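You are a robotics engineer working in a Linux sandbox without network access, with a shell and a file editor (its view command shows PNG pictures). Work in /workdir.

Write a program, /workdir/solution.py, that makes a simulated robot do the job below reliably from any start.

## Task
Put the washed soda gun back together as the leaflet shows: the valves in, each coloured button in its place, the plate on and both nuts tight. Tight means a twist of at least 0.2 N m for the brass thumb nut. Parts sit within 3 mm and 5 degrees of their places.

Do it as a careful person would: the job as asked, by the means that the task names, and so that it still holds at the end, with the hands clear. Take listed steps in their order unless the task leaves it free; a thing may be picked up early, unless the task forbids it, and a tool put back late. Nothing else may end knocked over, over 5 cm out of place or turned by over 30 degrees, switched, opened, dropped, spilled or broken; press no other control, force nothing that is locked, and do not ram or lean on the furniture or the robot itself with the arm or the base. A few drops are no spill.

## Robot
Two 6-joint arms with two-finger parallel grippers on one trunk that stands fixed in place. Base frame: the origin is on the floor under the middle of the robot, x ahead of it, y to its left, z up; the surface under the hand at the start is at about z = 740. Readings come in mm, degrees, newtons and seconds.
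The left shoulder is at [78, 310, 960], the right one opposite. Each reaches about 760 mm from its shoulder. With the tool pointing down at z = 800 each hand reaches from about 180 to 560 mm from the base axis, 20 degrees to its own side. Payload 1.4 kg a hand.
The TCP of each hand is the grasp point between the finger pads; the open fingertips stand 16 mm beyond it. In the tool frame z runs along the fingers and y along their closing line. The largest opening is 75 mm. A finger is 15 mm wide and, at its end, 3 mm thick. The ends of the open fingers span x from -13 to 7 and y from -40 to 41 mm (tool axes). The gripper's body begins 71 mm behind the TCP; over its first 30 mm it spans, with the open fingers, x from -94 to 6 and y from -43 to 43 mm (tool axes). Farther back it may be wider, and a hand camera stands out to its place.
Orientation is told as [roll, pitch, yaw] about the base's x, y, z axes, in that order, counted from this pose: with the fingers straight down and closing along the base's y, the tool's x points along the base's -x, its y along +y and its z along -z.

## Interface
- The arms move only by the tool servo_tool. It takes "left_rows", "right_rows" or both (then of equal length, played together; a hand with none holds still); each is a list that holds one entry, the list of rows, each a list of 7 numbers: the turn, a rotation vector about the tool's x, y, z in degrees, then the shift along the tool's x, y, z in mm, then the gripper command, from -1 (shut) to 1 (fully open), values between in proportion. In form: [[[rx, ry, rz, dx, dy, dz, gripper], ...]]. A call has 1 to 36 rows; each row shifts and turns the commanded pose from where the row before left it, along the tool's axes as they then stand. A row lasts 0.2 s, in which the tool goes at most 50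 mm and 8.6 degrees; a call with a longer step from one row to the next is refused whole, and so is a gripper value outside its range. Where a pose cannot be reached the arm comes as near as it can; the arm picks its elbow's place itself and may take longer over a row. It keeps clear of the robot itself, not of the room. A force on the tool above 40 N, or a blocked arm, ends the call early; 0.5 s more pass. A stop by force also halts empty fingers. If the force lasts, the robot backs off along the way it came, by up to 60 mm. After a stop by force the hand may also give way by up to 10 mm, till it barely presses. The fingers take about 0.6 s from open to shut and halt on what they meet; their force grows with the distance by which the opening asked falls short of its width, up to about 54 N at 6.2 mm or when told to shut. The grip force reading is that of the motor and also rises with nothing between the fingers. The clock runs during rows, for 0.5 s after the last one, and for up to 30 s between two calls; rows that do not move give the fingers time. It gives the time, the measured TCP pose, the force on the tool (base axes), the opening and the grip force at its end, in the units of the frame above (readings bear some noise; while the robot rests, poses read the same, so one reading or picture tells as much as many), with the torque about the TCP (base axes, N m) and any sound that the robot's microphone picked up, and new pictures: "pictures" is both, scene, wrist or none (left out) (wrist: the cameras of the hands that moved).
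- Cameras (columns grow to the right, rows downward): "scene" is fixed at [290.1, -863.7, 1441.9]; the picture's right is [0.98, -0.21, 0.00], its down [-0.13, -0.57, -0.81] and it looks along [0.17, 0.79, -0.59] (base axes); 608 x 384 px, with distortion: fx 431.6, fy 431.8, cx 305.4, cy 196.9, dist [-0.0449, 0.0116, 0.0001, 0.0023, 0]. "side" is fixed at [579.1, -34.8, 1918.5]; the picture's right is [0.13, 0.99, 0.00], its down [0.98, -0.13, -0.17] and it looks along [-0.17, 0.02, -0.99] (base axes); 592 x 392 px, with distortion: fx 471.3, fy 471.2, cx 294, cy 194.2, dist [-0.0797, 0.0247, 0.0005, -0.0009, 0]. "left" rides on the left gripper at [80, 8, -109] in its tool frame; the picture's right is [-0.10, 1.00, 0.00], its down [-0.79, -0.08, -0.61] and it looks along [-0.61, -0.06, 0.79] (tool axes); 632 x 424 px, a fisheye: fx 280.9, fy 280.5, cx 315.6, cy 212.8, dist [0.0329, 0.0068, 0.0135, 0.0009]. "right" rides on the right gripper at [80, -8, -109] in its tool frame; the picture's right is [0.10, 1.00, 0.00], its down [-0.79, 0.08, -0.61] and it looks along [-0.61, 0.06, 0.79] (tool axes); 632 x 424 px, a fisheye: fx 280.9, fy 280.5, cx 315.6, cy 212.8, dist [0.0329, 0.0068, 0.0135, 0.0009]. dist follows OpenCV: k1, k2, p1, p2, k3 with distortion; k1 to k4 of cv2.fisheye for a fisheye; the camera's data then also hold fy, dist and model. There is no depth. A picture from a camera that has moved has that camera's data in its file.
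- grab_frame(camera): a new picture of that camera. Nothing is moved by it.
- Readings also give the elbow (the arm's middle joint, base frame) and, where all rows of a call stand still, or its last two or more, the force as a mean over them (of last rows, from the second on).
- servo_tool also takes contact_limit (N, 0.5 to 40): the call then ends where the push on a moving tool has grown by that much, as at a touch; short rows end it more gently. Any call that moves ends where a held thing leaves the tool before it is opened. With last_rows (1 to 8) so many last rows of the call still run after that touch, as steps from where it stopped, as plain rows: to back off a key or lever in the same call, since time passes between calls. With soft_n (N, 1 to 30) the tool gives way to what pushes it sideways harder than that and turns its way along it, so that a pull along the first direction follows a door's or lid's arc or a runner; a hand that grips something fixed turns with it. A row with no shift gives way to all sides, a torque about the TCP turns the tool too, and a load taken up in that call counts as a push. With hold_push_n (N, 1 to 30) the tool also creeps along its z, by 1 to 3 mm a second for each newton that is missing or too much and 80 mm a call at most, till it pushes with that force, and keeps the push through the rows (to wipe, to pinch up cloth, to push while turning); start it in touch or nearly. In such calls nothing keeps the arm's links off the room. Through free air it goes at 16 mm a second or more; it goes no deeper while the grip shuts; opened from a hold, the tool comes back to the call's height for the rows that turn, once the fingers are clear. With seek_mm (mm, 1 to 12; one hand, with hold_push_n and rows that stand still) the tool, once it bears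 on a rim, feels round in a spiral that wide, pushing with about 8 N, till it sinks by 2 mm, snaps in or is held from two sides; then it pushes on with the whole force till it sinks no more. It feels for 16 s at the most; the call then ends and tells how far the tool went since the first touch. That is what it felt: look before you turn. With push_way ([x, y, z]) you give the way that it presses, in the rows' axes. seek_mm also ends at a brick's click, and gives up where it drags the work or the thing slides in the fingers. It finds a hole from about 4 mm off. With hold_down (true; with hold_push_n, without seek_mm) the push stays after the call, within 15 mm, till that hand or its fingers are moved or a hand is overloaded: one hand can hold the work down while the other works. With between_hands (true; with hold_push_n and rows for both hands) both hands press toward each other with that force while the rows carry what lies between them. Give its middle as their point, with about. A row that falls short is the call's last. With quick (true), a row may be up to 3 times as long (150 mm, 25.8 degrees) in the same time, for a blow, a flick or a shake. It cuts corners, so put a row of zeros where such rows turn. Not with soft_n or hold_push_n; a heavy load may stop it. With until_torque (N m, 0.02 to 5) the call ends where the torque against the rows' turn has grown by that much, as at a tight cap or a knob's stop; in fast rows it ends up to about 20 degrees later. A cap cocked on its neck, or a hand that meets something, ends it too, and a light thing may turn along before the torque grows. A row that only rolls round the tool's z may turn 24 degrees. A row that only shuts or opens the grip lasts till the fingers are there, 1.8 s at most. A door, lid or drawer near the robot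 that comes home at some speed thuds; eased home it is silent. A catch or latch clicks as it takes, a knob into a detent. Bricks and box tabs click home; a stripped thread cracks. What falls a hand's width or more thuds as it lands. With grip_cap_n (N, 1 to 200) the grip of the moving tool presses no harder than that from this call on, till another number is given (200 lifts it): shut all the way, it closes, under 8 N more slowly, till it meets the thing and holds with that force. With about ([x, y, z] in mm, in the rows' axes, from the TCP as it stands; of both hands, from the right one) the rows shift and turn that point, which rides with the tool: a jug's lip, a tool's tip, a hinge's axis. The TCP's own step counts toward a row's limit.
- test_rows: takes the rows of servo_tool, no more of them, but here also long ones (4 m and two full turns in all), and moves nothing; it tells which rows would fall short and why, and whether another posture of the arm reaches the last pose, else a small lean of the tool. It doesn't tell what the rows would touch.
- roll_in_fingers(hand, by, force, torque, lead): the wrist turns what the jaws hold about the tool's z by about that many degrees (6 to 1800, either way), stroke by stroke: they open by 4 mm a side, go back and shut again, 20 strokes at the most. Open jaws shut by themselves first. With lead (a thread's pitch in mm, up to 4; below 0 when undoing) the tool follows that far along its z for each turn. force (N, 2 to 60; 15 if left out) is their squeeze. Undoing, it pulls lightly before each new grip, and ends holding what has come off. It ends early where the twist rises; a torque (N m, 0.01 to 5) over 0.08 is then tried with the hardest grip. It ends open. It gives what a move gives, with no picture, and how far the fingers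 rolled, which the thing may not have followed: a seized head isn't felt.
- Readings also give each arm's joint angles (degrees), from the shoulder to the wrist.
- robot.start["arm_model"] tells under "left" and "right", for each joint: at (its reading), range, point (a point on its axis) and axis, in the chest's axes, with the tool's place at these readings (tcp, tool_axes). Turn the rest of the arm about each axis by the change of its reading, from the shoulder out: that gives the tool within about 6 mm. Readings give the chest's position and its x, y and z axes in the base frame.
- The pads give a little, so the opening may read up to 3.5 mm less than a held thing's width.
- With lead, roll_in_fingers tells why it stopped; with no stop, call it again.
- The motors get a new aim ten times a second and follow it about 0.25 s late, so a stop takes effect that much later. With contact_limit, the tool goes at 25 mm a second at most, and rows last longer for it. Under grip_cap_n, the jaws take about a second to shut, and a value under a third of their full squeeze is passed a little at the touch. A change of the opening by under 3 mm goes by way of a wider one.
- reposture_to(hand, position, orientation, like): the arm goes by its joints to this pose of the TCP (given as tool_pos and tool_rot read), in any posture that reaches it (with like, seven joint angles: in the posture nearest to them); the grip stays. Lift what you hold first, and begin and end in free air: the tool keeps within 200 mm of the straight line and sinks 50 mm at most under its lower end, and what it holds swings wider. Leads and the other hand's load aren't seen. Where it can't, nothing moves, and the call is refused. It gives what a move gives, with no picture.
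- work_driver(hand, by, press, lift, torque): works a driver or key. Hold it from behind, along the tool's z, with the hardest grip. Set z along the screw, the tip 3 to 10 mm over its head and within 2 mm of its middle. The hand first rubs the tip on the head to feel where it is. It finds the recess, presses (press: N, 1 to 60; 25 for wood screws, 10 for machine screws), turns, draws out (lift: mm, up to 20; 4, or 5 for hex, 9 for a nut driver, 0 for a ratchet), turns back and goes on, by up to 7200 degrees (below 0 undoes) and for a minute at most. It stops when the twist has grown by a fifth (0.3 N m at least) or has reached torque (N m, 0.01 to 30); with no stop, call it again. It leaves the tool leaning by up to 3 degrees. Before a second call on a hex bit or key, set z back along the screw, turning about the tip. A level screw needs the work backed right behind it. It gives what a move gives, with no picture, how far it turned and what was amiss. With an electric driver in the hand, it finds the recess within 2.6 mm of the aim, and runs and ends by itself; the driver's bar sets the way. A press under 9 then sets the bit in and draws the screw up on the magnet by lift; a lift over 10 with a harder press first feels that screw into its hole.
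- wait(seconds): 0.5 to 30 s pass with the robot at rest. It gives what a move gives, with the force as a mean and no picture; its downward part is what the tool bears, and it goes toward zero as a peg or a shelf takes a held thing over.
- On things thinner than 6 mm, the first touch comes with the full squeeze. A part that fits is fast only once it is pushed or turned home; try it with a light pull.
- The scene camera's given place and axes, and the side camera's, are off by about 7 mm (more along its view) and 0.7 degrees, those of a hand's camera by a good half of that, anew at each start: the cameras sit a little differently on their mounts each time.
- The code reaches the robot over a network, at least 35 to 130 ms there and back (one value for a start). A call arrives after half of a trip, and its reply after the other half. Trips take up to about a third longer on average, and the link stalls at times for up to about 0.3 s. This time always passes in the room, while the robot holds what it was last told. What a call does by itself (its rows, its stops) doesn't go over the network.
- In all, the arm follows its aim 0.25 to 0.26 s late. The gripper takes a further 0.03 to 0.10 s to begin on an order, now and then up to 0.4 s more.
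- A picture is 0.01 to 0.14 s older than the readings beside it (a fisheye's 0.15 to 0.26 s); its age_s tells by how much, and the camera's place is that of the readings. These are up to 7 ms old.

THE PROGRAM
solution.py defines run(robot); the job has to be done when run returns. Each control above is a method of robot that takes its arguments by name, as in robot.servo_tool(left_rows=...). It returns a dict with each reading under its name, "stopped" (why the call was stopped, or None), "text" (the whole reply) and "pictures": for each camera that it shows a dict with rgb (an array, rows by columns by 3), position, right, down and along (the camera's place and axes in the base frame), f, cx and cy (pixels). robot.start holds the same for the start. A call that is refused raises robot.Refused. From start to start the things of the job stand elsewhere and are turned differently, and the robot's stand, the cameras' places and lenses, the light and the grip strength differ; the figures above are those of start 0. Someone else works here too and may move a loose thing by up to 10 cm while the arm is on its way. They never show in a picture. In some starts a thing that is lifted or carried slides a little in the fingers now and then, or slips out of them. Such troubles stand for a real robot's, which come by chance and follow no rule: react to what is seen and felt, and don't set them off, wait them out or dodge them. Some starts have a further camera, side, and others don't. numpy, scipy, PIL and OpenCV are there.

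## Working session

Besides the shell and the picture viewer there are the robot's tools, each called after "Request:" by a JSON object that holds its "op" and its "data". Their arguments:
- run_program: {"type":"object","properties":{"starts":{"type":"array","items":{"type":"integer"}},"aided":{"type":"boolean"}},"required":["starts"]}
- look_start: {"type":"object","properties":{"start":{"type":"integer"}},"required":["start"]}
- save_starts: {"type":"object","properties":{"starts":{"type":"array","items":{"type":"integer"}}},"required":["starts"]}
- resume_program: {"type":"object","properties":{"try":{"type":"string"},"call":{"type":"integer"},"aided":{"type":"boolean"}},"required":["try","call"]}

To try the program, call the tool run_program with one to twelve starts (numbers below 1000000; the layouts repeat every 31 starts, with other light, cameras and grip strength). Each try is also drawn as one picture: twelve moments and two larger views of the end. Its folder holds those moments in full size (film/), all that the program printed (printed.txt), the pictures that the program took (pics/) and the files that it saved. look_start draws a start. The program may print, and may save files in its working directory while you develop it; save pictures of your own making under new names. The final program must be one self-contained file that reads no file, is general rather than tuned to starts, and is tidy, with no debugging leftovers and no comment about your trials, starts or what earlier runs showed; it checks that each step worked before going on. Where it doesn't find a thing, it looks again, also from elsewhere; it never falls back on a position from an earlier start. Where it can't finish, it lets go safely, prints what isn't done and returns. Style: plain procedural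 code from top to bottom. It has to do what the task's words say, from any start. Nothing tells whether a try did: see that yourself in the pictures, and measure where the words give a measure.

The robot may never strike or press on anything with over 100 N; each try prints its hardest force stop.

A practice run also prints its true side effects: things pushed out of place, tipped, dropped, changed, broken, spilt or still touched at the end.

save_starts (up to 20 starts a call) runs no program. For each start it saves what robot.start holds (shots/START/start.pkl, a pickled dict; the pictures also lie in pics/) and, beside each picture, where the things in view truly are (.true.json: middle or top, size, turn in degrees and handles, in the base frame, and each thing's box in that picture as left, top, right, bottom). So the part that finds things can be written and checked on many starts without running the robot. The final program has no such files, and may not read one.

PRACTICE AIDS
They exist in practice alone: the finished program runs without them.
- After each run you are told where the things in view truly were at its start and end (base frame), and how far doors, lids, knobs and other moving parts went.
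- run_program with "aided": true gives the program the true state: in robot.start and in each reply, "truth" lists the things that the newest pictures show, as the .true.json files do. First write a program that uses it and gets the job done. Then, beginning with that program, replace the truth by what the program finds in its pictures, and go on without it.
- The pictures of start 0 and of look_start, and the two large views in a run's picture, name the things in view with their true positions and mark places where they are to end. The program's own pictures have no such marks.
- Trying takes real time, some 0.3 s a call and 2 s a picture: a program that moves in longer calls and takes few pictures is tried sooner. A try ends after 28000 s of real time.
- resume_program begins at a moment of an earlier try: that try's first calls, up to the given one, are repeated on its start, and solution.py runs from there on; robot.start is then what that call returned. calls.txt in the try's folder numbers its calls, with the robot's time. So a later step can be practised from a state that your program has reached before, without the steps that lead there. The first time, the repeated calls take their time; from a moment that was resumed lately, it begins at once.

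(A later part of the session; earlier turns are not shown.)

```bash
cd /workdir; cat src/e_plan.py
```

```text
# ---------------------------------------------------------------- planning grips

# Where each thing is gripped: height on its axis, how far the fingertips pass that, and its width there.
HOLDS = {'valve': (9.5, 3.5, 12), 'button': (3, 5, 17), 'nut': (5, 6, 25), 'plate': (0, 4, 58)}
FLANGE_HOLD, STUD_HOLD = (-7.7, 5, 21), (16, 8, 6)
# Height of each part's middle over the gun's top when it is put on, and how far it slides in on the way there.
SEATING = {'valve': (-3.7, 17.2), 'button': (9.2, 9.3), 'plate': (6.5, 19), 'nut': (26, 8)}
# How far from upright each part may be let go and still stand.
STEADY = {'valve': 3, 'button': 18, 'nut': 7, 'plate': 3}
LEANS = np.arange(-40, 51, 5.0)
# How far a part that cannot be gripped is raked in at a time.
RAKE = 45.0


def pad_point(lean, depth):
    """The point amid the pads that is this much higher than their lowest corner."""
    down = about(Y, lean) @ Z
    tip = np.multiply.outer(1.5 + lean / 10, X) + 16.5 * Z
    lowest = np.maximum(down @ [FINGER_FRONT, 0, 16.5], down @ [-3.5, 0, 16.5])
    return tip + (lowest - (tip * down).sum(-1) - depth)[..., None] * down


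def pose_costs(hand, p, R, width, things, headroom=40):
    """How awkward each of these poses is to come down to; infinite where it cannot be done."""
    room = np.minimum(joints_at(hand, p, R)[1], joints_at(hand, p + headroom * Z, R)[1])
    costs, fine = np.full(len(p), np.inf), np.flatnonzero(room > 3)
    balls = hand_balls(hand, width)
    for rise in (0, RISE / 2, RISE):
        crowd = crowding(balls, p[fine] + rise * Z, R[fine], things)
        costs[fine] = np.where(crowd < 0.72, (costs[fine] if rise else (14 / room[fine]) ** 2) + crowd ** 2, np.inf)
        fine = fine[crowd < 0.72]
    return costs


def grip_poses(part, heading, lean, bank):
    """For hands that point these ways: the tool's poses, the part's axis once the jaws have squared it, and its width."""
    kind, R = part['kind'], attitude(heading, lean, bank)
    height, depth, width = FLANGE_HOLD if kind == 'button' and tilt_of(part) > 135 else HOLDS[kind]
    axis = part['R'][:, 2] @ R
    endwise = np.abs(axis[..., 1:2]) > 0.8
    contact = part['p'] + height * part['R'][:, 2] * (1 - axis[..., 1:2] ** 2)
    squared = unit(axis * np.where(endwise, Y, X + Z))
    width = np.where(endwise[..., 0], np.ptp(SOLIDS[kind][:, 2:4]), width)
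    if kind != 'plate':
        depth = np.minimum(depth, contact[..., 2] - ground_at(part['p']) - np.maximum(1.8, 0.6 + (width / 2 + 8) * np.abs(R[..., 2, 1])))
    return contact - rotated(R, pad_point(lean, depth)), R, squared, width


def mishaps(hand, p, R, middle, things):
    """The cost of grips that would pinch a neighbour of the part, or in which the gun hides it from the camera."""
    neighbours = [thing for thing in things if any(thing is part for part in job.loose)]
    costs = np.where(crowding(hand_balls(hand, 0), p, R, neighbours, 0) < 0.72, 0, np.inf)
    if any(thing is job.gun for thing in things):
        eyes = p + R @ job.mount[hand]['p']
        costs += 10 * np.any([hidden_by(job.gun, eyes + rise * Z, middle + offset) for rise in (0, 40)
                              for offset in 9 * axes_at(90, 90)], axis=0)
    return costs


def listed(hand, part, costs, **fields):
    """The ways to a part that can be taken, each as a dict, the handiest first; those like one that has failed come later."""
    for failed in job.failed_grips:
        if failed['hand'] == hand and length(place_on(failed, failed['middle']) - part['p']) < 20:
            costs = costs + 6 * np.exp(-(length(turn_of(fields['R'] @ failed['R'].T)) / 30) ** 2)
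    fields.update(cost=costs, middle=rotated(fields['R'].swapaxes(1, 2), part['p'] - fields['p']))
    return [dict({name: values[k] for name, values in fields.items()}, hand=hand) for k in np.argsort(costs) if costs[k] < np.inf]


def ways_to_hold(hand, part, things, banks=(0,)):
    """All grips that this hand can take on a loose part; for a toppled one that has no other, the jaws are banked about it."""
    plate = part['kind'] == 'plate'
    heading, lean, bank = combinations(bearing(part['R'][:, 0 if plate else 2]) + np.arange(0, 360, 180 if plate else 10), LEANS, banks)
    p, R, axis, width = grip_poses(part, heading, lean, bank)
    askew = angle_between(rotated(R, axis), part['R'][:, 2])
    opening = np.minimum(width + np.where(bank, 8 + askew / 3, 12 + askew / 2), 75)
    costs = (askew / 12) ** 2 + (bank / 9) ** 2 + (joints_at(hand, p, R)[0][:, 5] / 90) ** 2 + np.abs(axis[:, 1])
    for wide in np.unique(np.ceil(opening / 2) * 2):
        alike = np.ceil(opening / 2) * 2 == wide
        costs[alike] += pose_costs(hand, p[alike], R[alike], wide, things)
    fine = costs < np.inf
    costs[fine] += mishaps(hand, p[fine], R[fine], part['p'], things)
    if costs.min() > 8 and banks == (0,) and 15 < tilt_of(part) < 165 and not plate:
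        return ways_to_hold(hand, part, things, (-20, -13, 0, 13, 20))
    return listed(hand, part, costs, p=p, R=R, heading=heading, lean=lean, bank=bank, axis=axis, width=width, opening=opening)


def ways_to_rake(hand, part, things):
    """Ways to lay the shut fingers over a small part's far edge; rolled, so that the camera is aside, the hand reaches farther."""
    points = place_on(part, EDGES[part['kind']][:, :3])
    heading, lean, roll = combinations(bearing(part['p'] - SHOULDER[hand]) + np.arange(-20, 21, 10), (45, 50, 55, 60), (-90, 90))
    R, outward = attitude(heading, lean) @ about(Z, roll), about(Z, heading) @ X
    tips = part['p'] + outward * (((points - part['p']) @ outward.T).max(0) + 6)[:, None]
    tips[:, 2] = max(points[:, 2].max() - 12, ground_at(part['p']) + 3)
    p = tips - R @ [-2, 0, 16.5]
    costs = pose_costs(hand, p, R, 0, things) + pose_costs(hand, p - RAKE * outward + 10 * Z, R, 0, things)
    return listed(hand, part, costs, p=p, R=R, lean=lean, outward=outward, opening=0 * lean)


def distinct_grips(part):
    """The handiest grip of each hand for each way in which the part can sit in the fingers."""
    grips = {}
    for hand in HANDS:
        for grip in ways_to_hold(hand, part, obstacles([part])):
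            along = grip['R'][:, 0] @ part['R'][:, 2] > 0 and tilt_of(part) > 15
            grips.setdefault((hand, grip['lean'], along, round(grip['axis'][1])), grip)
    return list(grips.values())


def seated(seat):
    """A part as it stands when it has been put on this seat."""
    return new_thing(seat['kind'], place_on(job.gun, seat['place'] + SEATING[seat['kind']][0] * Z), job.gun['R'])


def ways_to_seat(grip, part, seat):
    """Tool axes that bring a gripped part to its seat on the gun, with their costs."""
    lean = np.degrees(np.arctan2(-grip['axis'][0], -grip['axis'][2]))
    if abs(grip['axis'][1]) > 0.5 or not -20 <= lean <= 32:
        return np.eye(3)[None], np.array([np.inf])
    R = job.gun['R'] @ attitude(np.arange(0, 360, 180 if part['kind'] == 'plate' else 10), lean)
    p = seated(seat)['p'] - R @ grip['middle']
    costs = pose_costs(grip['hand'], p, R, grip['width'] + 5, obstacles([part]), SEATING[part['kind']][1] + 45)
    return R, costs + ((lean - 8) / 14) ** 2 + (joints_at(grip['hand'], p, R)[0][:, 5] / 90) ** 2


def plan_seating(part, seat):
    """The best way to take a part straight to its seat, as its cost, the grip and the tool's axes there."""
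    best = np.inf, None, None
    for grip in distinct_grips(part):
        R, costs = ways_to_seat(grip, part, seat)
        if grip['cost'] + costs.min() < best[0]:
            best = grip['cost'] + costs.min(), grip, R[costs.argmin()]
    return best


def from_shoulders(points):
    return np.array([length((points - SHOULDER[hand])[..., :2]) for hand in HANDS])


def free_spots(part, shunned):
    """Places to set a part down, with their costs: flat, in the open and near a hand that also reaches the gun."""
    x, y = combinations(np.arange(300, 520, 20.0), np.arange(-500, 501, 20.0))
    spots, size = np.c_[x, y, 0 * x + 780], RADIUS[part['kind']]
    grounds = np.array([ground_at(spots + (size + 12) * way) for way in axes_at(90, 45)])
    spots[:, 2] = ground_at(spots)
    gaps = [distance_to(one, spots + 10 * Z) for one in job.loose if one is not part]
    gaps += [distance_to(gun, spots + 10 * Z) - 45 for gun in [job.gun, *shunned]]
    gap = np.min(gaps, axis=0) - size
    reach = np.maximum(from_shoulders(spots) - 430, 0) + np.maximum(330 - from_shoulders(spots), 0)
    reach += 2 * np.maximum(from_shoulders(job.gun['p']) - 530, 0)[:, None] * (not shunned)
    costs = (reach.min(0) / 40) ** 2 + np.maximum(70 - gap, 0) / 20 + np.maximum(360 - x, 0) / 30 + 2 * (spots[:, 2] < BOARD - 3)
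    fine = (np.abs(grounds - spots[:, 2]).max(0) < 1) & (spots[:, 2] < BOARD + 3) & (gap > 15)
    fine &= (((spots - job.board['p']) @ job.board['R'])[:, 1] > -150) & (distance_to(job.board, spots) < 115)
    return spots[fine], costs[fine]


def can_be_raised(part, middles, axes):
    """Tells for places of a lying part whether a hand can take it so that it stands up when the hand leans the other way."""
    both = attitude(bearing(axes) + 180, 45), attitude(bearing(axes), -40)
    return np.any([np.maximum(*(pose_costs(hand, middles + 11 * Z, R, width, obstacles([part])) for width in (0, 40))) < 2.5
                   for hand in HANDS for R in both], axis=0)


def way_to_set_down(grip, part, upright, spots, spot_costs):
    """How to set a gripped part down on its foot or its side: the cost, the tool's axes and the place of the part."""
    kind, hand = part['kind'], grip['hand']
    tilts = angle_between(attitude(0, LEANS) @ grip['axis'], Z)
    amiss = tilts / STEADY[kind] if upright else np.abs(tilts - LYING_TILT.get(kind, np.inf)) / 28
    merit = 2 * amiss + (LEANS / 70) ** 2
    if amiss[merit.argmin()] > 1 or not len(spots):
        return np.inf, None, None
    handy = np.argsort(spot_costs + np.maximum(from_shoulders(spots)[HANDS.index(hand)] - 430, 0) / 40)[:80 if upright else 150:3]
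    k, heading = combinations(handy, np.arange(-120, 121, 20))
    R = attitude(heading, LEANS[merit.argmin()] + 0 * heading)
    axes = R @ grip['axis']
    middles = spots[k] + resting_height(kind, axes[0]) * Z
    p = middles - R @ grip['middle']
    costs = pose_costs(hand, p + Z, R, grip['width'] + 14, obstacles([part]))
    costs += merit.min() + spot_costs[k] + (joints_at(hand, p, R)[0][:, 5] / 90) ** 2
    if not upright:
        gains_anyway = tilt_of(part) > 135 or from_shoulders(part['p']).min() > 530
        costs += np.where(can_be_raised(part, middles, axes), 50, 70 if gains_anyway else np.inf)
    return costs.min(), R[costs.argmin()], middles[costs.argmin()]


def plan_relay(part, shunned=()):
    """The best grip to stand a part on a free spot or, failing that, to lay it there so that it can then be stood up."""
    spots, best = free_spots(part, shunned), (np.inf, None)
    grips = sorted(distinct_grips(part), key=lambda grip: grip['cost'])
    for upright in (True, False) if tilt_of(part) > 15 else (True,):
        for grip in grips:
            if grip['cost'] + 50 * (not upright) < best[0]:
                best = min(best, (grip['cost'] + way_to_set_down(grip, part, upright, *spots)[0], grip), key=lambda way: way[0])
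    return best[1]


# ---------------------------------------------------------------- planning where the gun goes
# The gun is too heavy to carry. Eased up by one stud it trails after the hand like a cart; places
# and directions on the table are complex numbers here.

TRAIL = {0: 140.0, 1: -70.0}


def flat(points):
    return points[..., 0] + 1j * points[..., 1]


def gap_to_gun(centre, way, points):
    """How far points on the table are from the gun's foot, for each of its poses."""
    local = (points - centre[..., None]) / way[..., None]
    return np.hypot(np.maximum(np.abs(local.real - 25) - 123, 0), np.maximum(np.abs(local.imag) - 45, 0))


def trailed(stud, pulls):
    """The gun's places and directions after each 10 mm by which a stud is drawn these ways."""
    start, end = flat(place_on(job.gun, [STUDS[stud], TRAIL[stud] * X]))
    centres, ways = [], []
    for step in range(25):
        head = start + 10 * step * pulls
        way = (end - head) / np.abs(end - head) * np.sign(TRAIL[stud])
        end = head + way * (TRAIL[stud] - STUDS[stud, 0])
        centres, ways = centres + [head - way * STUDS[stud, 0]], ways + [way]
    return np.array(centres), np.array(ways)


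def on_board(centre, way, points=(-98 + 45j, -98 - 45j, 148 + 45j, 148 - 45j)):
    """Points of the gun, by default the corners of its foot, in the board's axes, for each of its poses."""
    return (centre[..., None] + way[..., None] * np.array(points) - flat(job.board['p'])) / flat(job.board['R'][:, 0])


def edge_room(centre, way):
    """How much nearer to the table's edge the gun may get before its studs or its weight are in danger of leaving the board."""
    return (on_board(centre, way, (-58, 20, 58)).imag + SOLIDS['board'][0, 5] - [10, 35, 10]).min(-1)


def overhang(centre, way):
    """How far each corner of the gun's foot is beyond the board's edge."""
    corners = on_board(centre, way)
    return np.maximum(np.abs(corners.real) - SOLIDS['board'][0, 4], np.abs(corners.imag) - SOLIDS['board'][0, 5])


def climbing(centres, ways):
    """Tells for each of the gun's poses on its way whether a foot is about to come up onto the board."""
    over = overhang(centres, ways)
    return ((over > -10) & (over < 45) & (np.gradient(over, axis=0) < -0.5) & (over[0] > 0)).any(-1)


def corridors(grips):
    """Some of the handier of these ways to a part, each as the low balls of the hand: places and radii."""
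    least = min((grip['cost'] for grip in grips), default=0)
    grips, found = [grip for grip in grips if grip['cost'] < least + 6], []
    for grip in grips[::len(grips) // 12 + 1]:
        balls = hand_balls(grip['hand'], grip['opening'])[::-1]
        balls = np.vstack([balls[:13], balls[13::6]])
        low = place_on(grip, balls[:, :3])[:, 2] - balls[:, 3] < GUN_TOP + 25
        found.append((flat(place_on(grip, balls[low, :3])), balls[low, 3]))
    return found


def without_gun(ways_to, part, hands):
    things = obstacles([part, job.gun, *job.gun['riders']])
    return [way for hand in hands for way in ways_to(hand, part, things)]


def bars(centre, way, ways_in):
    """Tells for each of the gun's poses whether there are ways to a part and it bars them all."""
    barred = np.full(centre.shape, bool(ways_in))
    for places, radii in ways_in:
        barred &= (gap_to_gun(centre, way, places) - radii).min(-1) < 10
    return barred


def gun_costs(centre, way, ways_to_plate):
    """How unhandy the gun is at these poses: for both hands, and for one of those that can bring the plate."""
    reach = np.array([np.abs(centre - flat(SHOULDER[hand])) for hand in HANDS])
    over, for_plate = np.stack([centre.real, centre.imag, np.full(centre.shape, GUN_TOP + 75)], -1), -np.inf
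    for hand, ways_in in ways_to_plate.items():
        room = np.max([joints_at(hand, over, attitude(np.angle(way, deg=True) + flip, 15))[1] for flip in (0, 180)], axis=0)
        for_plate = np.maximum(for_plate, np.minimum(room, 15) - 20 * bars(centre, way, ways_in))
    cost = np.maximum(reach.min(0) - 470, 0) / 8 + np.maximum(reach.max(0) - 500, 0) / 25 + np.maximum(420 - centre.real, 0) / 10
    cost += 0.5 * (overhang(centre, way).max(-1) > 10) + np.maximum(-edge_room(centre, way), 0) / 2
    cost += np.interp(-on_board(centre, way).imag.min(-1) - SOLIDS['board'][0, 5], (0, 15, 140), (0, 5, 10))
    return cost + (15 - for_plate) / 2


def grips_on_stud(stud, shift):
    """The best hand and tool axes to draw a stud this far, with their cost."""
    heading, lean = combinations(np.arange(-90, 91, 15), np.arange(10, 51, 10.0))
    R, best = attitude(heading, lean), (np.inf, None, None)
    p = place_on(job.gun, STUDS[stud] + STUD_HOLD[0] * Z) - rotated(R, pad_point(lean, STUD_HOLD[1]))
    for hand in HANDS:
        costs = pose_costs(hand, p, R, 22, obstacles()) + (lean / 30) ** 2 + (joints_at(hand, p, R)[0][:, 5] / 50) ** 2
        costs[np.minimum(joints_at(hand, p + shift, R)[1], joints_at(hand, p + 2 * RISE * Z, R)[1]) < 14] = np.inf
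        best = (costs.min(), hand, (heading[costs.argmin()], lean[costs.argmin()])) if costs.min() < best[0] else best
    return best


def plan_drag(least_gain):
    """The pull that makes the gun handiest, if one gains enough: stud, shift, the gun's poses and the parts in its way."""
    parts = [part for part in job.loose if part is not job.plate]
    ways_in = [corridors(without_gun(ways_to_hold, part, HANDS) or without_gun(ways_to_rake, part, HANDS)) for part in parts]
    ways_to_plate = {hand: corridors([grip for grip in without_gun(ways_to_hold, part, [hand]) if 0 <= grip['lean'] <= 25])
                     for hand in HANDS for part in job.loose if part is job.plate}
    ways_to_plate = {hand: ways for hand, ways in ways_to_plate.items() if ways} or dict.fromkeys(HANDS, [])
    fixed = [place_on(job.board, top_outline(solid, 15)[:, :3]) for solid in SOLIDS['board'][1:]]
    fixed += [place_on(part, top_outline(SOLIDS['plate'][0], 15)[:, :3]) for part in job.loose if part is job.plate]
    pulls, options = np.exp(1j * np.radians(np.arange(0, 360, 15))), []
    for stud in (0, 1):
        centre, way = trailed(stud, pulls)
        cost, barred = gun_costs(centre, way, ways_to_plate), np.stack([bars(centre, way, ways) for ways in ways_in], -1)
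        gaps = gap_to_gun(centre, way, flat(np.array([part['p'] for part in parts]))) - [RADIUS[part['kind']] for part in parts]
        swept = np.logical_or.accumulate(gaps < np.minimum(gaps[0, 0] - 3, 15 + 12 * climbing(centre, way)[..., None]))
        now = cost[0, 0] + 8 * barred[0, 0].sum()
        cost += 8 * (barred & ~swept).sum(-1) + 0.7 * swept.sum(-1) + 1.5 + 0.7 * stud + np.arange(25)[:, None] / 25
        cost += sum(10 * (np.abs(pulls - pull) < 0.4) for failed, pull in job.failed_pulls if failed == stud)
        gaps = gap_to_gun(centre, way, flat(np.vstack(fixed)))
        cost[np.logical_or.accumulate((gaps < np.minimum(gaps[0, 0] - 1, 18)).any(-1)) | (swept & barred[0, 0]).any(-1)] = np.inf
        # The gun may swing round less than a cart would, or not at all.
        room = np.minimum(edge_room(centre, way), edge_room(centre[0] + 10 * np.arange(25)[:, None] * pulls, way[0]))
        cost[np.logical_or.accumulate(room < min(room[0, 0] - 1, 0))] = np.inf
        cost[:2] = cost[:, (pulls / way[0]).real * np.sign(TRAIL[stud]) > 0.3] = np.inf
        options += [(cost[k, i], stud, 10 * k * np.array([pulls[i].real, pulls[i].imag, 0]), centre[:k + 1, i], way[:k + 1, i], swept[k, i])
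                    for k, i in zip(*np.nonzero(cost < now - least_gain))]
    trace('gun cost', now, 'barred', barred[0, 0].sum(), 'options', len(options))  #DEV
    for cost, stud, shift, centres, ways, swept in sorted(options, key=lambda option: option[0])[:150]:
        if grips_on_stud(stud, shift)[0] < np.inf:
            poses = [new_thing('gun', [c.real, c.imag, GUN_TOP], about(Z, np.angle(w, deg=True))) for c, w in zip(centres, ways)]
            trace('drag', cost, stud, shift, 'to', poses[-1]['p'], bearing(poses[-1]['R'][:, 0]), 'blockers', swept.sum())  #DEV
            return stud, shift, poses[::-2], [part for part, hit in zip(parts, swept) if hit]
    return None
```

```bash
cd /workdir; cat src/d_motion.py; grep -v ' spot ' runs/036_start105/log.txt | grep -n -i 'fit plate\|FIT' | tail -20
```

```text
# ---------------------------------------------------------------- moving the arms

# Friction holds each joint this far behind its command; a small swing to one side first makes that repeatable.
PLAY = np.array([0.2, 0.6, 0.45, 0.35, 0.25, 0.3])
UNSTICK = np.array([0.9, -2.5, -1.2, 1.2, 1.5, 1.5])
PARKED = {'left': np.array([20.0, 5, 90, 82, 0, 0]), 'right': np.array([-25.0, 5, 90, 82, 0, 0])}
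RISE = 30.0
# An arm that is held much farther than this from its command counts as blocked.
STRETCH = 74.0
# With its elbow straighter than this, an arm does not follow the rows steadily.
LEAST_ELBOW = 28.5


def hand_balls(hand, width):
    """The hand as balls in its tool frame: middle, radius and the margin that each should keep."""
    heights = np.array([16.5, 11, 5, -2, -10, -20, -32, -46, -60])
    back, inner, outer = [np.interp(heights, FINGER[:, 0], FINGER[:, k]) for k in (1, 2, 3)]
    balls = [(x, side * (width / 2 + y), z, 0, 1.5 + 0.3 * (16.5 - z))
             for z, far, *ys in zip(heights, back, inner, outer) for side in (1, -1)
             for x in np.linspace(far, FINGER_FRONT, 3) for y in (ys if z > 0 else ys[1:])]
    balls += [(x, y, -86, 15, 22) for x in (-79, -43, -7) for y in (-32, 0, 32)]
    balls += [(-44, 0, z, 36, 22) for z in (-125, -166, -240)]
    return np.array(balls + [(40, 0, -112, 16, 22), (86, 8 if hand == 'left' else -8, -117, 24, 22)])


def obstacles(without=()):
    things = [job.stand, job.wall, job.board, job.leaflet, job.gun, *job.gun['riders'], *job.loose]
    return [thing for thing in things if not any(thing is one for one in without)]


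def crowding(balls, p, R, things, floor=TABLE):
    """How hemmed in the hand is at these poses: 0 in the open, 1 where it touches."""
    points = p[:, None] + balls[:, :3] @ R.swapaxes(1, 2)
    gaps = points[..., 2] - floor
    for thing in things:
        near = length(points - thing['p']) < RADIUS[thing['kind']] + balls[:, 3:].sum(1)
        wary = 4 * any(thing is part for part in job.loose)
        gaps[near] = np.minimum(gaps[near], distance_to(thing, points[near]) - wary)
    return np.maximum(1 - (gaps - balls[:, 3]) / balls[:, 4], 0).max(1)


def joints_of(hand):
    joints = read_joints(job.reply, hand)
    return joints + joint_errors(hand, joints)


def commanded(hand):
    return job.command[hand] + joint_errors(hand, job.command[hand])


def joints_for(hand, p, R, force=None, at=(0, 0, 0)):
    """Joint angles for a pose; with a force, those at which the soft joints exert it there at a point of the tool."""
    joints = joints_at(hand, p, R)[0]
    joints = joints + max(0, LEAST_ELBOW - joints[2]) * np.array([0, -0.5, 1, -0.5, 0, 0])
    if force is None:
        return joints
    nearby, axes = tool_pose(hand, joints + 0.1 * np.eye(6))
    levers = (nearby + axes @ at - p - R @ at) / np.radians(0.1) / 1000
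    strain = levers @ force / STIFFNESS
    return joints + strain * min(1, STRETCH / (length(strain @ (nearby - p)) / 0.1 + 1))


def rows_through(hand, corners):
    """Rows that take the arm through these joint angles, rounded as the robot takes them, and where they end."""
    steps, rows = [], []
    for a, b in zip(corners, corners[1:]):
        p, R = arm_pose(np.linspace(a, b, 11))
        pace = max(length(np.diff(p, axis=0)).max() / 40, length(turn_of(R[:-1].swapaxes(1, 2) @ R[1:])).max() / 8)
        steps += list(np.linspace(a, b, int(10 * pace) + 2)[1:])
    at, axes = arm_pose(corners[0])
    for p, R in zip(*arm_pose(np.array(steps))):
        spin, shift = turn_of(axes.T @ R).round(2), ((p - at) @ axes).round(1)
        at, axes = at + axes @ shift, axes @ turn(spin)
        rows.append([*spin.tolist(), *shift.tolist(), job.width[hand] / 37.5 - 1])
    return rows, arm_joints(at, axes)[0]


def take_command(hand):
    """Rows count from the commanded pose, which is known only once it has been given outright."""
    job.command[hand], job.lag[hand] = read_joints(job.reply, hand), np.zeros(3)
    position, orientation, like = (list(job.reply[hand + key]) for key in ('_tool_pos', '_tool_rot', '_joint angles'))
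    try:
        job.reply = job.robot.reposture_to(hand=hand, position=position, orientation=orientation, like=like)
    except job.robot.Refused as refusal:
        print('the %s arm keeps its last command: %s' % (hand, refusal))
    said(hand, job.command[hand], 0, 'take command')  #DEV


def follow(hand, path, width=None, picture=False):
    """Takes the arm through these joint angles; returns a view from where it ends if asked to."""
    job.hand, job.width[hand] = hand, job.width[hand] if width is None else float(np.clip(width, 0, 75))
    path = np.vstack([*path] + [path[-1]] * 2 * picture)
    rows, end = rows_through(hand, np.vstack([job.command[hand], path - joint_errors(hand, path - joint_errors(hand, path))]))
    for first in range(0, len(rows), 36):
        pictures = 'wrist' if picture and first + 36 >= len(rows) else 'none'
        try:
            job.reply = job.robot.servo_tool(**{hand + '_rows': [rows[first:first + 36]]}, pictures=pictures)
            stopped = job.reply['stopped'] or next((key for key in job.reply if 'out of reach' in key), None)
        except job.robot.Refused as refusal:
            stopped = str(refusal)
        said(hand, path[-1], len(rows), stopped)  #DEV
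        if stopped:
            take_command(hand)
            raise Trouble(stopped)
    job.command[hand] = end
    return new_view(hand, job.reply) if picture else None


def pose_of(hand):
    return dict(zip('pR', tool_pose(hand, joints_of(hand))))


def set_opening(hand, width):
    follow(hand, [commanded(hand)] * 2, width)


def route(hand, goal):
    """The way to these joint angles that keeps best clear of everything, the load included."""
    balls = hand_balls(hand, job.width[hand])
    if job.held:
        ends = SOLIDS[job.held['kind']][:, 4].max() * np.array([-X, 0 * X, X])
        balls = np.vstack([balls, np.c_[place_on(job.grip, ends), [[30 if job.held is job.plate else 15, 0]] * 3]])
    balls[:, 4] = 35
    things, start, best = obstacles(), commanded(hand), (np.inf, None)
    higher = [[end - [0, rise, 0, 0, 0, 0] for rise in (0, 8, 18)] + [np.r_[end[0], PARKED[hand][1:4], end[4:]]]
              for end in (start, goal)]

    def cost(a, b):
        steps = np.linspace(a, b, int(np.abs(b - a)[:3].max() / 1.5 + np.abs(b - a)[3:].max() / 6) + 2)
        p, R = tool_pose(hand, steps)
        return (0.02 + crowding(balls, p, R, things, BOARD + 25) ** 4)[1:].sum()

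    for first in higher[0]:
        for second in higher[1]:
            total = cost(start, first) + cost(second, goal)
            total += cost(first, second) if total < best[0] else 0
            best = (total, [first, second, goal]) if total < best[0] else best
    return best[1]


def park(hand):
    if np.abs(commanded(hand) - PARKED[hand]).max() > 8:
        follow(hand, route(hand, PARKED[hand]))


def travel(hand, p, R, width=None):
    """Brings the hand to a pose in free air, with the other one out of its way; returns the view from there."""
    park(HANDS[1 - HANDS.index(hand)])
    return follow(hand, route(hand, joints_for(hand, p, R)), width, picture=True)


def line(hand, a, b, R, step, force=None, at=(0, 0, 0)):
    return [joints_for(hand, p, R, force, at) for p in np.linspace(a, b, int(length(b - a) / step) + 2)[1:]]


def descent(hand, p, R, rise=RISE):
    """A way down to a pose on which each joint ends by moving the same way every time, and so lags alike."""
    p = p + job.lag[hand]
    path = np.array([joints_for(hand, p + rise * Z, R)] + line(hand, p + rise * Z, p, R, 7.6))
    path[:, 1] -= np.linspace(1, 0, len(path)) * max(0, path[0, 1] - path[-1, 1] + 2.5)
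    return list(np.vstack([path[0], [path[0] + UNSTICK] * 2, path[0], path]) - np.sign(UNSTICK) * PLAY)


def learn_lag(hand, miss):
    job.lag[hand] = np.clip(job.lag[hand] + 0.35 * np.clip(miss, -4, 4), -6, 6)


def lower(hand, p, R, leeway=1.5, rise=RISE):
    """Comes down to a pose in free air, anew till the arm is within the leeway of its height."""
    for _ in range(4):
        follow(hand, descent(hand, p, R, rise))
        miss = p - pose_of(hand)['p']
        trace('lower miss', miss, 'had', job.lag[hand])  #DEV
        learn_lag(hand, miss)
        if abs(miss[2]) < leeway and length(miss[:2]) < leeway + 1:
            break


def look(hand):
    """Eases the joints, so that none is about to slip, and takes a picture."""
    return follow(hand, [joints_of(hand)], picture=True)


def lift(hand, height, picture=True):
    """Goes straight up, or by the shoulder alone where the arm cannot; returns the view from there."""
    path = [joints_of(hand)]
    p, R = tool_pose(hand, path[0])
    for rise in np.linspace(0, height, int(height / 8) + 2)[1:]:
        joints, room = joints_at(hand, p + rise * Z, R)
        path.append(joints if room > 6 else path[-1] - [0, 1.2, 0, 0, 0, 0])
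    return follow(hand, [joints + 1.5 * PLAY * np.clip(path[-1] - path[0], -1, 1) for joints in path[1:]], picture=picture)


def look_at(point, distance, earlier=()):
    """Takes a picture of a point from about this far, and from another side than the earlier ones."""
    best = np.inf, None
    heading, lean, up, far = combinations(np.arange(-120, 121, 20), (-15, 5, 25, 45), (0, 18), distance * np.array([1, 1.25, 1.6]))
    R = attitude(heading, lean)
    sight = rotated(R, about(Y, up - 18) @ Z)
    eyes = point - far[:, None] * sight
    cost = 2 * far / distance + ((angle_between(sight, -Z) - 38) / 30) ** 2 + up / 90
    cost += 9 * np.any([hidden_by(thing, eyes, point + offset) for thing in (job.gun, job.leaflet)
                        for offset in (-6 * Z, 12 * X, -12 * X, 12 * Y, -12 * Y)], axis=0)
    for view in earlier:
        cost += 1.5 * np.exp(-(angle_between(sight, point - view['eye']) / 25) ** 2)
    for hand in HANDS:
        p = eyes - R @ job.mount[hand]['p']
        joints, room = joints_at(hand, p, R)
        total = np.where(room > 8, cost + np.abs(joints - commanded(hand)).max(1) / 150, np.inf)
        balls = hand_balls(hand, 8)
        balls[:, 4] = 30
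        total[room > 8] += 30 * crowding(balls, p[room > 8], R[room > 8], obstacles(), BOARD + 15) ** 2
        best = (total.min(), (hand, p[total.argmin()], R[total.argmin()])) if total.min() < best[0] else best
    return travel(*best[1], 8) if best[0] < 22 else None
27:29/11 fit gun [0.5  0.31 0.29 0.66 0.3  0.34] [562.37  -6.46 837.3 ] 19.45 ('soda g', [588.0, 7.0, 802.0], 'tilt', 3, 'yaw', 20.0)
71:101/32 fit gun [0.61 0.35 0.32 0.48 0.3  0.36 0.47 0.3  0.26 0.58 0.28 0.31] [561.9   -7.33 837.62] 18.88 ('soda g', [588.0, 7.0, 802.0], 'tilt', 3, 'yaw', 20.0)
226:283/70 fit gun [0.53 0.3  0.11 0.43 0.3  0.15 0.57 0.42 0.33 0.74 0.36 0.4  0.57 0.42 0.33 0.74 0.36 0.39 0.57 0.41 0.33 0.74 0.35 0.39] [425.34  -0.49 836.16] -1.27 ('soda g', [454.0, 5.0, 805.0], 'tilt', 0, 'yaw', -1.0)
232:290/74 FIT valve_1 [342.18 276.39 763.46] left -5.14 10.0 0.09
288:327/77 FIT valve_2 [275.95 107.37 763.49] left 305.55 15.0 0.13
335:357/80 FIT valve_3 [ 480.56 -198.81  763.54] right 16.18 20.0 0.06
398:399/83 FIT valve_4 [490.79 365.16 753.47] left 6.73 15.0 0.08
454:438/87 FIT valve_5 [567.41 169.56 763.43] left -16.7 20.0 0.12
506:472/89 FIT valve_6 [601.17 255.02 753.49] left -5.0 20.0 0.36
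554:501/92 FIT blue_button [ 386.37 -201.17  758.46] right 19.31 15.0 0.07
603:535/95 FIT brown_button [251.35 -83.02 748.37] right 142.06 15.0 1.68
650:567/98 FIT yellow_button [397.5  301.91 758.1 ] left 363.59 15.0 0.07
701:604/101 FIT green_button [ 333.69 -254.98  758.46] right 13.97 10.0 0.11
752:640/104 FIT red_button [ 460.26 -278.27  758.42] right 366.65 15.0 0.06
800:670/107 FIT orange_button [ 429.11 -142.11  758.51] right 24.0 15.0 0.06
856:703/110 FIT plate [348.37 151.7  761.95] left -90.48 15.0 0.56
1146:943/138 fit gun [0.76 0.46 0.43 0.58 0.41 0.45 0.35 0.19 0.15 0.2  0.15 0.17 0.2  0.22 0.13 0.27 0.17 0.14 0.23 0.17 0.18 0.17 0.15 0.19] [425.06   1.09 837.28] -0.77 ('soda g', [454.0, 5.0, 805.0], 'tilt', 0, 'yaw', -1.0)
1160:971/147 fit gun [0.78 0.44 0.46 0.6  0.39 0.49 0.23 0.22 0.17 0.24 0.2  0.26 0.16 0.18 0.18 0.16 0.16 0.2  0.6  0.48 0.38 0.78 0.45 0.43] [425.18   0.67 837.31] -0.52 ('soda g', [454.0, 5.0, 805.0], 'tilt', 0, 'yaw', -1.0)
1180:1010/159 fit gun [0.78 0.46 0.45 0.6  0.42 0.48 0.21 0.22 0.14 0.3  0.18 0.15 0.17 0.17 0.14 0.13 0.13 0.16 0.21 0.22 0.14 0.3  0.18 0.15] [425.03   0.76 837.  ] -0.74 ('soda g', [454.0, 5.0, 805.0], 'tilt', 0, 'yaw', -1.0)
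1198:1043/170 fit gun [0.7  0.46 0.42 0.55 0.38 0.43 0.55 0.43 0.35 0.69 0.42 0.44 0.55 0.43 0.35 0.69 0.42 0.44 0.24 0.17 0.15 0.18 0.15 0.18] [425.21   0.23 837.64] -0.74 ('soda g', [454.0, 5.0, 805.0], 'tilt', 0, 'yaw', -1.0)
```

```bash
cd /workdir; grep -v ' spot ' runs/036_start105/log.txt | sed -n '856,960p' | cut -c1-260
```

```text
703/110 FIT plate [348.37 151.7  761.95] left -90.48 15.0 0.56
708/110   . 296 r 17 [ 296.9 -411.6 1022.4] off [-0.2 -1.  -0. ] F [1.3, -0.6, 0.5] Mz 0.0 w 22.1 
713/111   . 297 l 18 [350.8 154.2 819.8] off [2.4 1.2 4.2] F [-0.1, 0.1, 1.2] Mz 0.04 w 69.5 
713/111   view 146
713/111 plate [348.56 151.11 760.88] True ('button', [350.0, 155.0, 761.0], 'tilt', 0, 'yaw', -90.0)
715/111   . 298 l 9 [347.3 154.1 773.3] off [2.  1.4 3.6] F [-0.1, 0.4, 0.8] Mz 0.0 w 69.5 
715/111 lower miss [ 1.32 -1.65  1.19] had [ 1.16  0.2  -0.13]
716/111   . 299 l 3 [347.5 154.6 773.3] off [0.2 0.5 0. ] F [1.4, -1.4, 0.2] Mz 0.02 w 69.5 
716/111   view 147
716/111 plate [349.12 150.91 760.51] True ('button', [350.0, 155.0, 761.0], 'tilt', 0, 'yaw', -90.0)
716/111 take miss [ 1.69 -2.35  0.81]
717/111   . 300 l 1 [349.1 154.9 773.5] off [-0.1  0.9  0.1] F [-1.3, 1.4, 0.2] Mz -0.01 w 69.5 
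718/111   . 301 l 2 [349.2 154.7 773.5] off [0.1 0.6 0.1] F [1.0, -0.8, -0.4] Mz -0.01 w 57.6 
720/111   . 302 l 7 [350.  155.2 808.8] off [-3.5  2.5 -7. ] F [0.3, -0.3, -1.9] Mz 0.03 w 57.6 
720/111   view 148
720/111 held [-0.16 -0.2  13.11] axis [-0.26 -0.   -0.96] moved [ 0.21 -0.2  -0.39] 0.67 at [349.66 151.66 796.13] ('button', [350.0, 155.0, 797.0], 'tilt', 0, 'yaw', -90.0)
726/112   . 303 l 22 [422.6  57.8 904.2] off [-2.5  1.6  0.6] F [-1.5, 1.2, 0.7] Mz 0.0 w 57.6 
726/112   view 149
726/112 held [-0.41 -0.23 13.71] axis [-0.26  0.   -0.97] moved [-0.25 -0.04  0.6 ] 0.7 at [426.46  57.36 891.06] ('button', [429.0, 62.0, 891.0], 'tilt', 1, 'yaw', 0.0)
726/112 gun [424.59   0.67 837.8 ] moved [-1.27 -0.41  0.45] tilt 0.22 0.46
729/112   . 304 l 10 [418.6   1.  882.3] off [-1.   1.6  4.3] F [-0.2, 1.2, -0.6] Mz 0.02 w 57.6 
729/112 lower miss [ 1.96 -0.11  2.18] had [ 1.62 -0.38  0.29]
730/112   . 305 l 3 [418.7   1.5 882.4] off [0.1 0.5 0.1] F [1.6, -0.1, -0.6] Mz -0.03 w 57.6 
730/112   view 150
730/112 held [-0.38 -0.2  13.5 ] axis [-0.26 -0.   -0.97] moved [ 0.03  0.03 -0.21] 0.78 at [422.46   1.28 869.38] ('button', [425.0, 5.0, 869.0], 'tilt', 1, 'yaw', 0.0)
730/112 off seat [-4.15  0.86] over entry 6.08 tilt 0.96 yaw 0.23
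733/112   . 306 l 10 [422.4  -0.  875.1] off [ 2.2  0.4 12.6] F [1.0, -0.8, 6.0] Mz 0.05 w 57.6 
733/112 put 0 arm miss [-1.94 -0.33 -6.87]
734/112   . 307 l 3 [422.6   0.6 875.9] off [0.2 0.6 0.8] F [0.0, 0.6, 0.0] Mz 0.02 w 57.6 
734/112   view 151
734/113 held [-0.41 -0.22 13.48] axis [-0.26 -0.   -0.96] moved [-0.03 -0.02 -0.02] 0.79 at [426.47   0.21 862.99] ('button', [429.0, 5.0, 863.0], 'tilt', 0, 'yaw', 0.0)
734/113 off seat [-6.72 -0.33] over entry -0.31 tilt 0.21 yaw 0.18
736/113   . 308 l 2 [422.8   1.2 884.8] off [-0.6  1.3 -3.9] F [-3.6, 2.5, -2.4] Mz 0.05 w 57.6 
739/113   . 309 l 11 [421.1  53.7 907.5] off [-1.9 -2.1  3.2] F [-0.7, 0.4, -0.1] Mz 0.02 w 57.6 
739/113   view 152
739/113 held [-0.41 -0.24 13.64] axis [-0.26  0.   -0.97] moved [-0.   -0.02  0.15] 0.67 at [425.13  53.28 894.43] ('button', [426.0, 56.0, 895.0], 'tilt', 0, 'yaw', 0.0)
739/113 gun [427.05   1.53 836.93] moved [ 2.46  0.86 -0.86] tilt 0.21 0.44
742/113   . 310 l 10 [422.8   2.  882.2] off [0.6 1.5 4.4] F [1.0, -0.9, 0.4] Mz 0.02 w 57.6 
742/113 lower miss [ 0.24 -0.3   1.3 ] had [ 1.71 -0.07  1.05]
743/113   . 311 l 3 [423.1   2.8 882. ] off [ 0.3  0.8 -0.2] F [-0.4, 0.8, -1.9] Mz 0.01 w 57.6 
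743/113   view 153
743/114 held [-0.39 -0.21 13.51] axis [-0.26 -0.   -0.96] moved [ 0.02  0.03 -0.12] 0.77 at [426.95   2.58 869.03] ('button', [430.0, 6.0, 869.0], 'tilt', 1, 'yaw', 1.0)
743/114 off seat [-6.38  1.35] over entry 6.59 tilt 0.71 yaw 0.2
746/114   . 312 l 10 [423.8   2.3 875.2] off [ 1.6  1.6 13.1] F [-0.3, -0.1, 5.7] Mz 0.07 w 57.6 
746/114 put 0 arm miss [-0.21 -0.8  -7.86]
747/114   . 313 l 3 [424.4   2.9 875.6] off [0.6 0.6 0.4] F [-0.9, 1.5, 0.0] Mz 0.0 w 57.6 
747/114   view 154
747/114 held [-0.34 -0.22 13.35] axis [-0.27 -0.   -0.96] moved [ 0.05 -0.01 -0.16] 0.8 at [428.24   2.53 862.85] ('button', [431.0, 6.0, 863.0], 'tilt', 0, 'yaw', 1.0)
747/114 off seat [-6.29  1.05] over entry 0.42 tilt 0.14 yaw 0.07
748/114   . 314 l 2 [422.9   3.3 881.8] off [-2.3  1.1 -6.4] F [-2.6, 1.9, -1.8] Mz -0.01 w 57.6 
751/114   . 315 l 11 [424.3  55.8 905.3] off [-0.3 -0.9  2.1] F [0.5, -0.1, -0.4] Mz 0.02 w 57.5 
751/114   view 155
751/114 held [-0.38 -0.21 13.62] axis [-0.26  0.   -0.96] moved [-0.04  0.01  0.27] 0.7 at [428.39  55.45 892.3 ] ('button', [430.0, 58.0, 893.0], 'tilt', 1, 'yaw', 1.0)
751/115 gun [426.96   1.55 837.14] moved [-0.09  0.02  0.21] tilt 0.19 0.43
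754/115   . 316 l 10 [422.1   2.3 879.8] off [0.1 2.1 1.4] F [-3.1, 3.2, -2.2] Mz -0.02 w 57.5 
754/115 lower miss [ 0.82 -0.59  3.89] had [ 1.57 -0.35  1.51]
756/115   . 317 l 3 [422.6   2.9 879.5] off [ 0.4  0.6 -0.3] F [-0.8, 1.5, -0.7] Mz 0.04 w 57.5 
756/115   view 156
756/115 held [-0.37 -0.2  13.46] axis [-0.27 -0.   -0.96] moved [ 0.01  0.01 -0.16] 0.79 at [426.34   2.74 866.57] ('button', [429.0, 6.0, 867.0], 'tilt', 1, 'yaw', 1.0)
756/115 off seat [-5.18  1.5 ] over entry 3.93 tilt 0.98 yaw 0.12
758/115   . 318 l 10 [423.7   3.1 875. ] off [ 1.6  2.8 11.4] F [-3.5, 2.2, 2.8] Mz 0.0 w 57.5 
758/115 put 0 arm miss [ 0.28 -1.4  -7.53]
760/115   . 319 l 3 [424.5   3.6 875.8] off [0.8 0.6 0.8] F [1.5, 0.0, 0.6] Mz 0.0 w 57.5 
760/115   view 157
760/115 held [-0.38 -0.18 13.4 ] axis [-0.27 -0.   -0.96] moved [-0.01  0.02 -0.06] 0.81 at [428.37   3.35 863.03] ('button', [431.0, 7.0, 863.0], 'tilt', 0, 'yaw', 1.0)
760/115 off seat [-6.46  1.82] over entry 0.39 tilt 0.16 yaw 0.14
761/115   . 320 l 2 [422.8   3.8 882.7] off [-2.5  0.8 -5.7] F [-0.5, 0.6, -2.1] Mz 0.01 w 57.5 
764/116   . 321 l 11 [421.3  58.1 904.6] off [-3.   1.4  1.1] F [-1.3, 0.1, -0.2] Mz 0.0 w 57.5 
764/116   view 158
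764/116 held [-0.45 -0.2  13.72] axis [-0.26  0.   -0.96] moved [-0.07 -0.02  0.32] 0.68 at [425.45  57.8  891.51] ('button', [427.0, 60.0, 892.0], 'tilt', 1, 'yaw', 1.0)
764/116 gun [426.5    1.94 837.38] moved [-0.46  0.39  0.23] tilt 0.21 0.45
767/116   . 322 l 10 [422.5   2.1 883.9] off [1.  2.1 3.8] F [0.7, -2.0, 0.9] Mz 0.01 w 57.5 
767/116 lower miss [-0.07  0.03  0.08] had [ 1.63 -1.    2.87]
768/116   . 323 l 3 [422.5   2.7 883.6] off [ 0.   0.6 -0.3] F [0.3, -0.3, -0.1] Mz 0.03 w 57.5 
768/116   view 159
768/116 held [-0.38 -0.17 13.47] axis [-0.27 -0.   -0.96] moved [ 0.07  0.03 -0.25] 0.74 at [426.34   2.46 870.69] ('button', [429.0, 6.0, 871.0], 'tilt', 1, 'yaw', 1.0)
768/116 off seat [-6.74  0.68] over entry 7.82 tilt 0.56 yaw 0.2
771/116   . 324 l 10 [421.7   1.7 875.4] off [ 1.6  1.4 11.5] F [2.5, -1.5, 5.6] Mz -0.02 w 57.5 
771/116 put 1.2 arm miss [-0.66  0.15 -7.66]
772/116   . 325 l 3 [421.9   2.1 875.8] off [0.2 0.4 0.4] F [0.9, -0.1, 0.1] Mz -0.01 w 57.5 
772/116   view 160
772/117 held [-0.33 -0.18 13.32] axis [-0.27 -0.   -0.96] moved [ 0.05 -0.   -0.15] 0.79 at [425.79   1.78 863.05] ('button', [429.0, 6.0, 863.0], 'tilt', 0, 'yaw', 1.0)
772/117 off seat [-4.39 -0.16] over entry 0.18 tilt 0.15 yaw 0.18
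774/117   . 326 l 2 [421.5   2.4 885.3] off [-1.3  1.  -3.1] F [4.0, -2.5, -0.4] Mz -0.01 w 57.5 
777/117   . 327 l 11 [422.9  57.3 907. ] off [-1.3  0.3  3.3] F [-0.8, 0.3, -0.8] Mz -0.02 w 57.5 
777/117   view 161
777/117 held [-0.4  -0.21 13.65] axis [-0.26  0.   -0.96] moved [-0.07 -0.03  0.32] 0.68 at [427.    57.05 893.98] ('button', [428.0, 59.0, 894.0], 'tilt', 1, 'yaw', 1.0)
777/117 gun [426.63   1.95 837.23] moved [ 0.12  0.   -0.15] tilt 0.19 0.45
780/117   . 328 l 10 [422.8   1.8 883.9] off [1.3 1.6 4. ] F [0.4, 0.5, -0.8] Mz -0.01 w 57.5 
780/117 lower miss [-0.19  0.35 -0.11] had [ 1.46 -0.8   2.89]
781/117   . 329 l 3 [422.8   2.1 884.1] off [-0.   0.3  0.2] F [-0.9, 1.7, -0.7] Mz 0.0 w 57.5 
781/117   view 162
781/118 held [-0.36 -0.17 13.44] axis [-0.27 -0.   -0.96] moved [ 0.04  0.04 -0.21] 0.75 at [426.6    1.89 871.2 ] ('button', [429.0, 6.0, 871.0], 'tilt', 1, 'yaw', 1.0)
781/118 off seat [-6.99  0.17] over entry 8.47 tilt 0.73 yaw 0.22
784/118   . 330 l 10 [424.1   1.2 875.2] off [ 1.5  0.7 11.5] F [-2.3, 2.2, 4.5] Mz -0.02 w 57.5 
784/118 put -1.2 arm miss [-0.75  0.65 -7.63]
785/118   . 331 l 3 [424.2   1.5 875.8] off [0.1 0.4 0.6] F [0.7, 0.2, 0.0] Mz 0.01 w 57.5 
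785/118   view 163
785/118 held [-0.35 -0.2  13.39] axis [-0.27 -0.   -0.96] moved [ 0.01 -0.03 -0.05] 0.79 at [428.03   1.27 863.  ] ('button', [430.0, 5.0, 863.0], 'tilt', 0, 'yaw', 1.0)
785/118 off seat [-6.47 -0.62] over entry 0.27 tilt 0.16 yaw 0.26
786/118   . 332 l 2 [424.1   1.8 886.7] off [-0.9  1.  -1.6] F [-2.7, 1.9, -1.4] Mz -0.01 w 57.5 
789/118   . 333 l 11 [423.6  56.5 904.7] off [-0.6 -0.6  1.2] F [0.0, -0.1, 0.0] Mz 0.03 w 57.5 
789/118   view 164
789/118 held [-0.43 -0.21 13.71] axis [-0.26 -0.   -0.96] moved [-0.09 -0.01  0.33] 0.69 at [427.62  56.17 891.6 ] ('button', [429.0, 59.0, 892.0], 'tilt', 0, 'yaw', 1.0)
789/118 gun [426.91   1.59 837.18] moved [ 0.29 -0.36 -0.05] tilt 0.19 0.43
```

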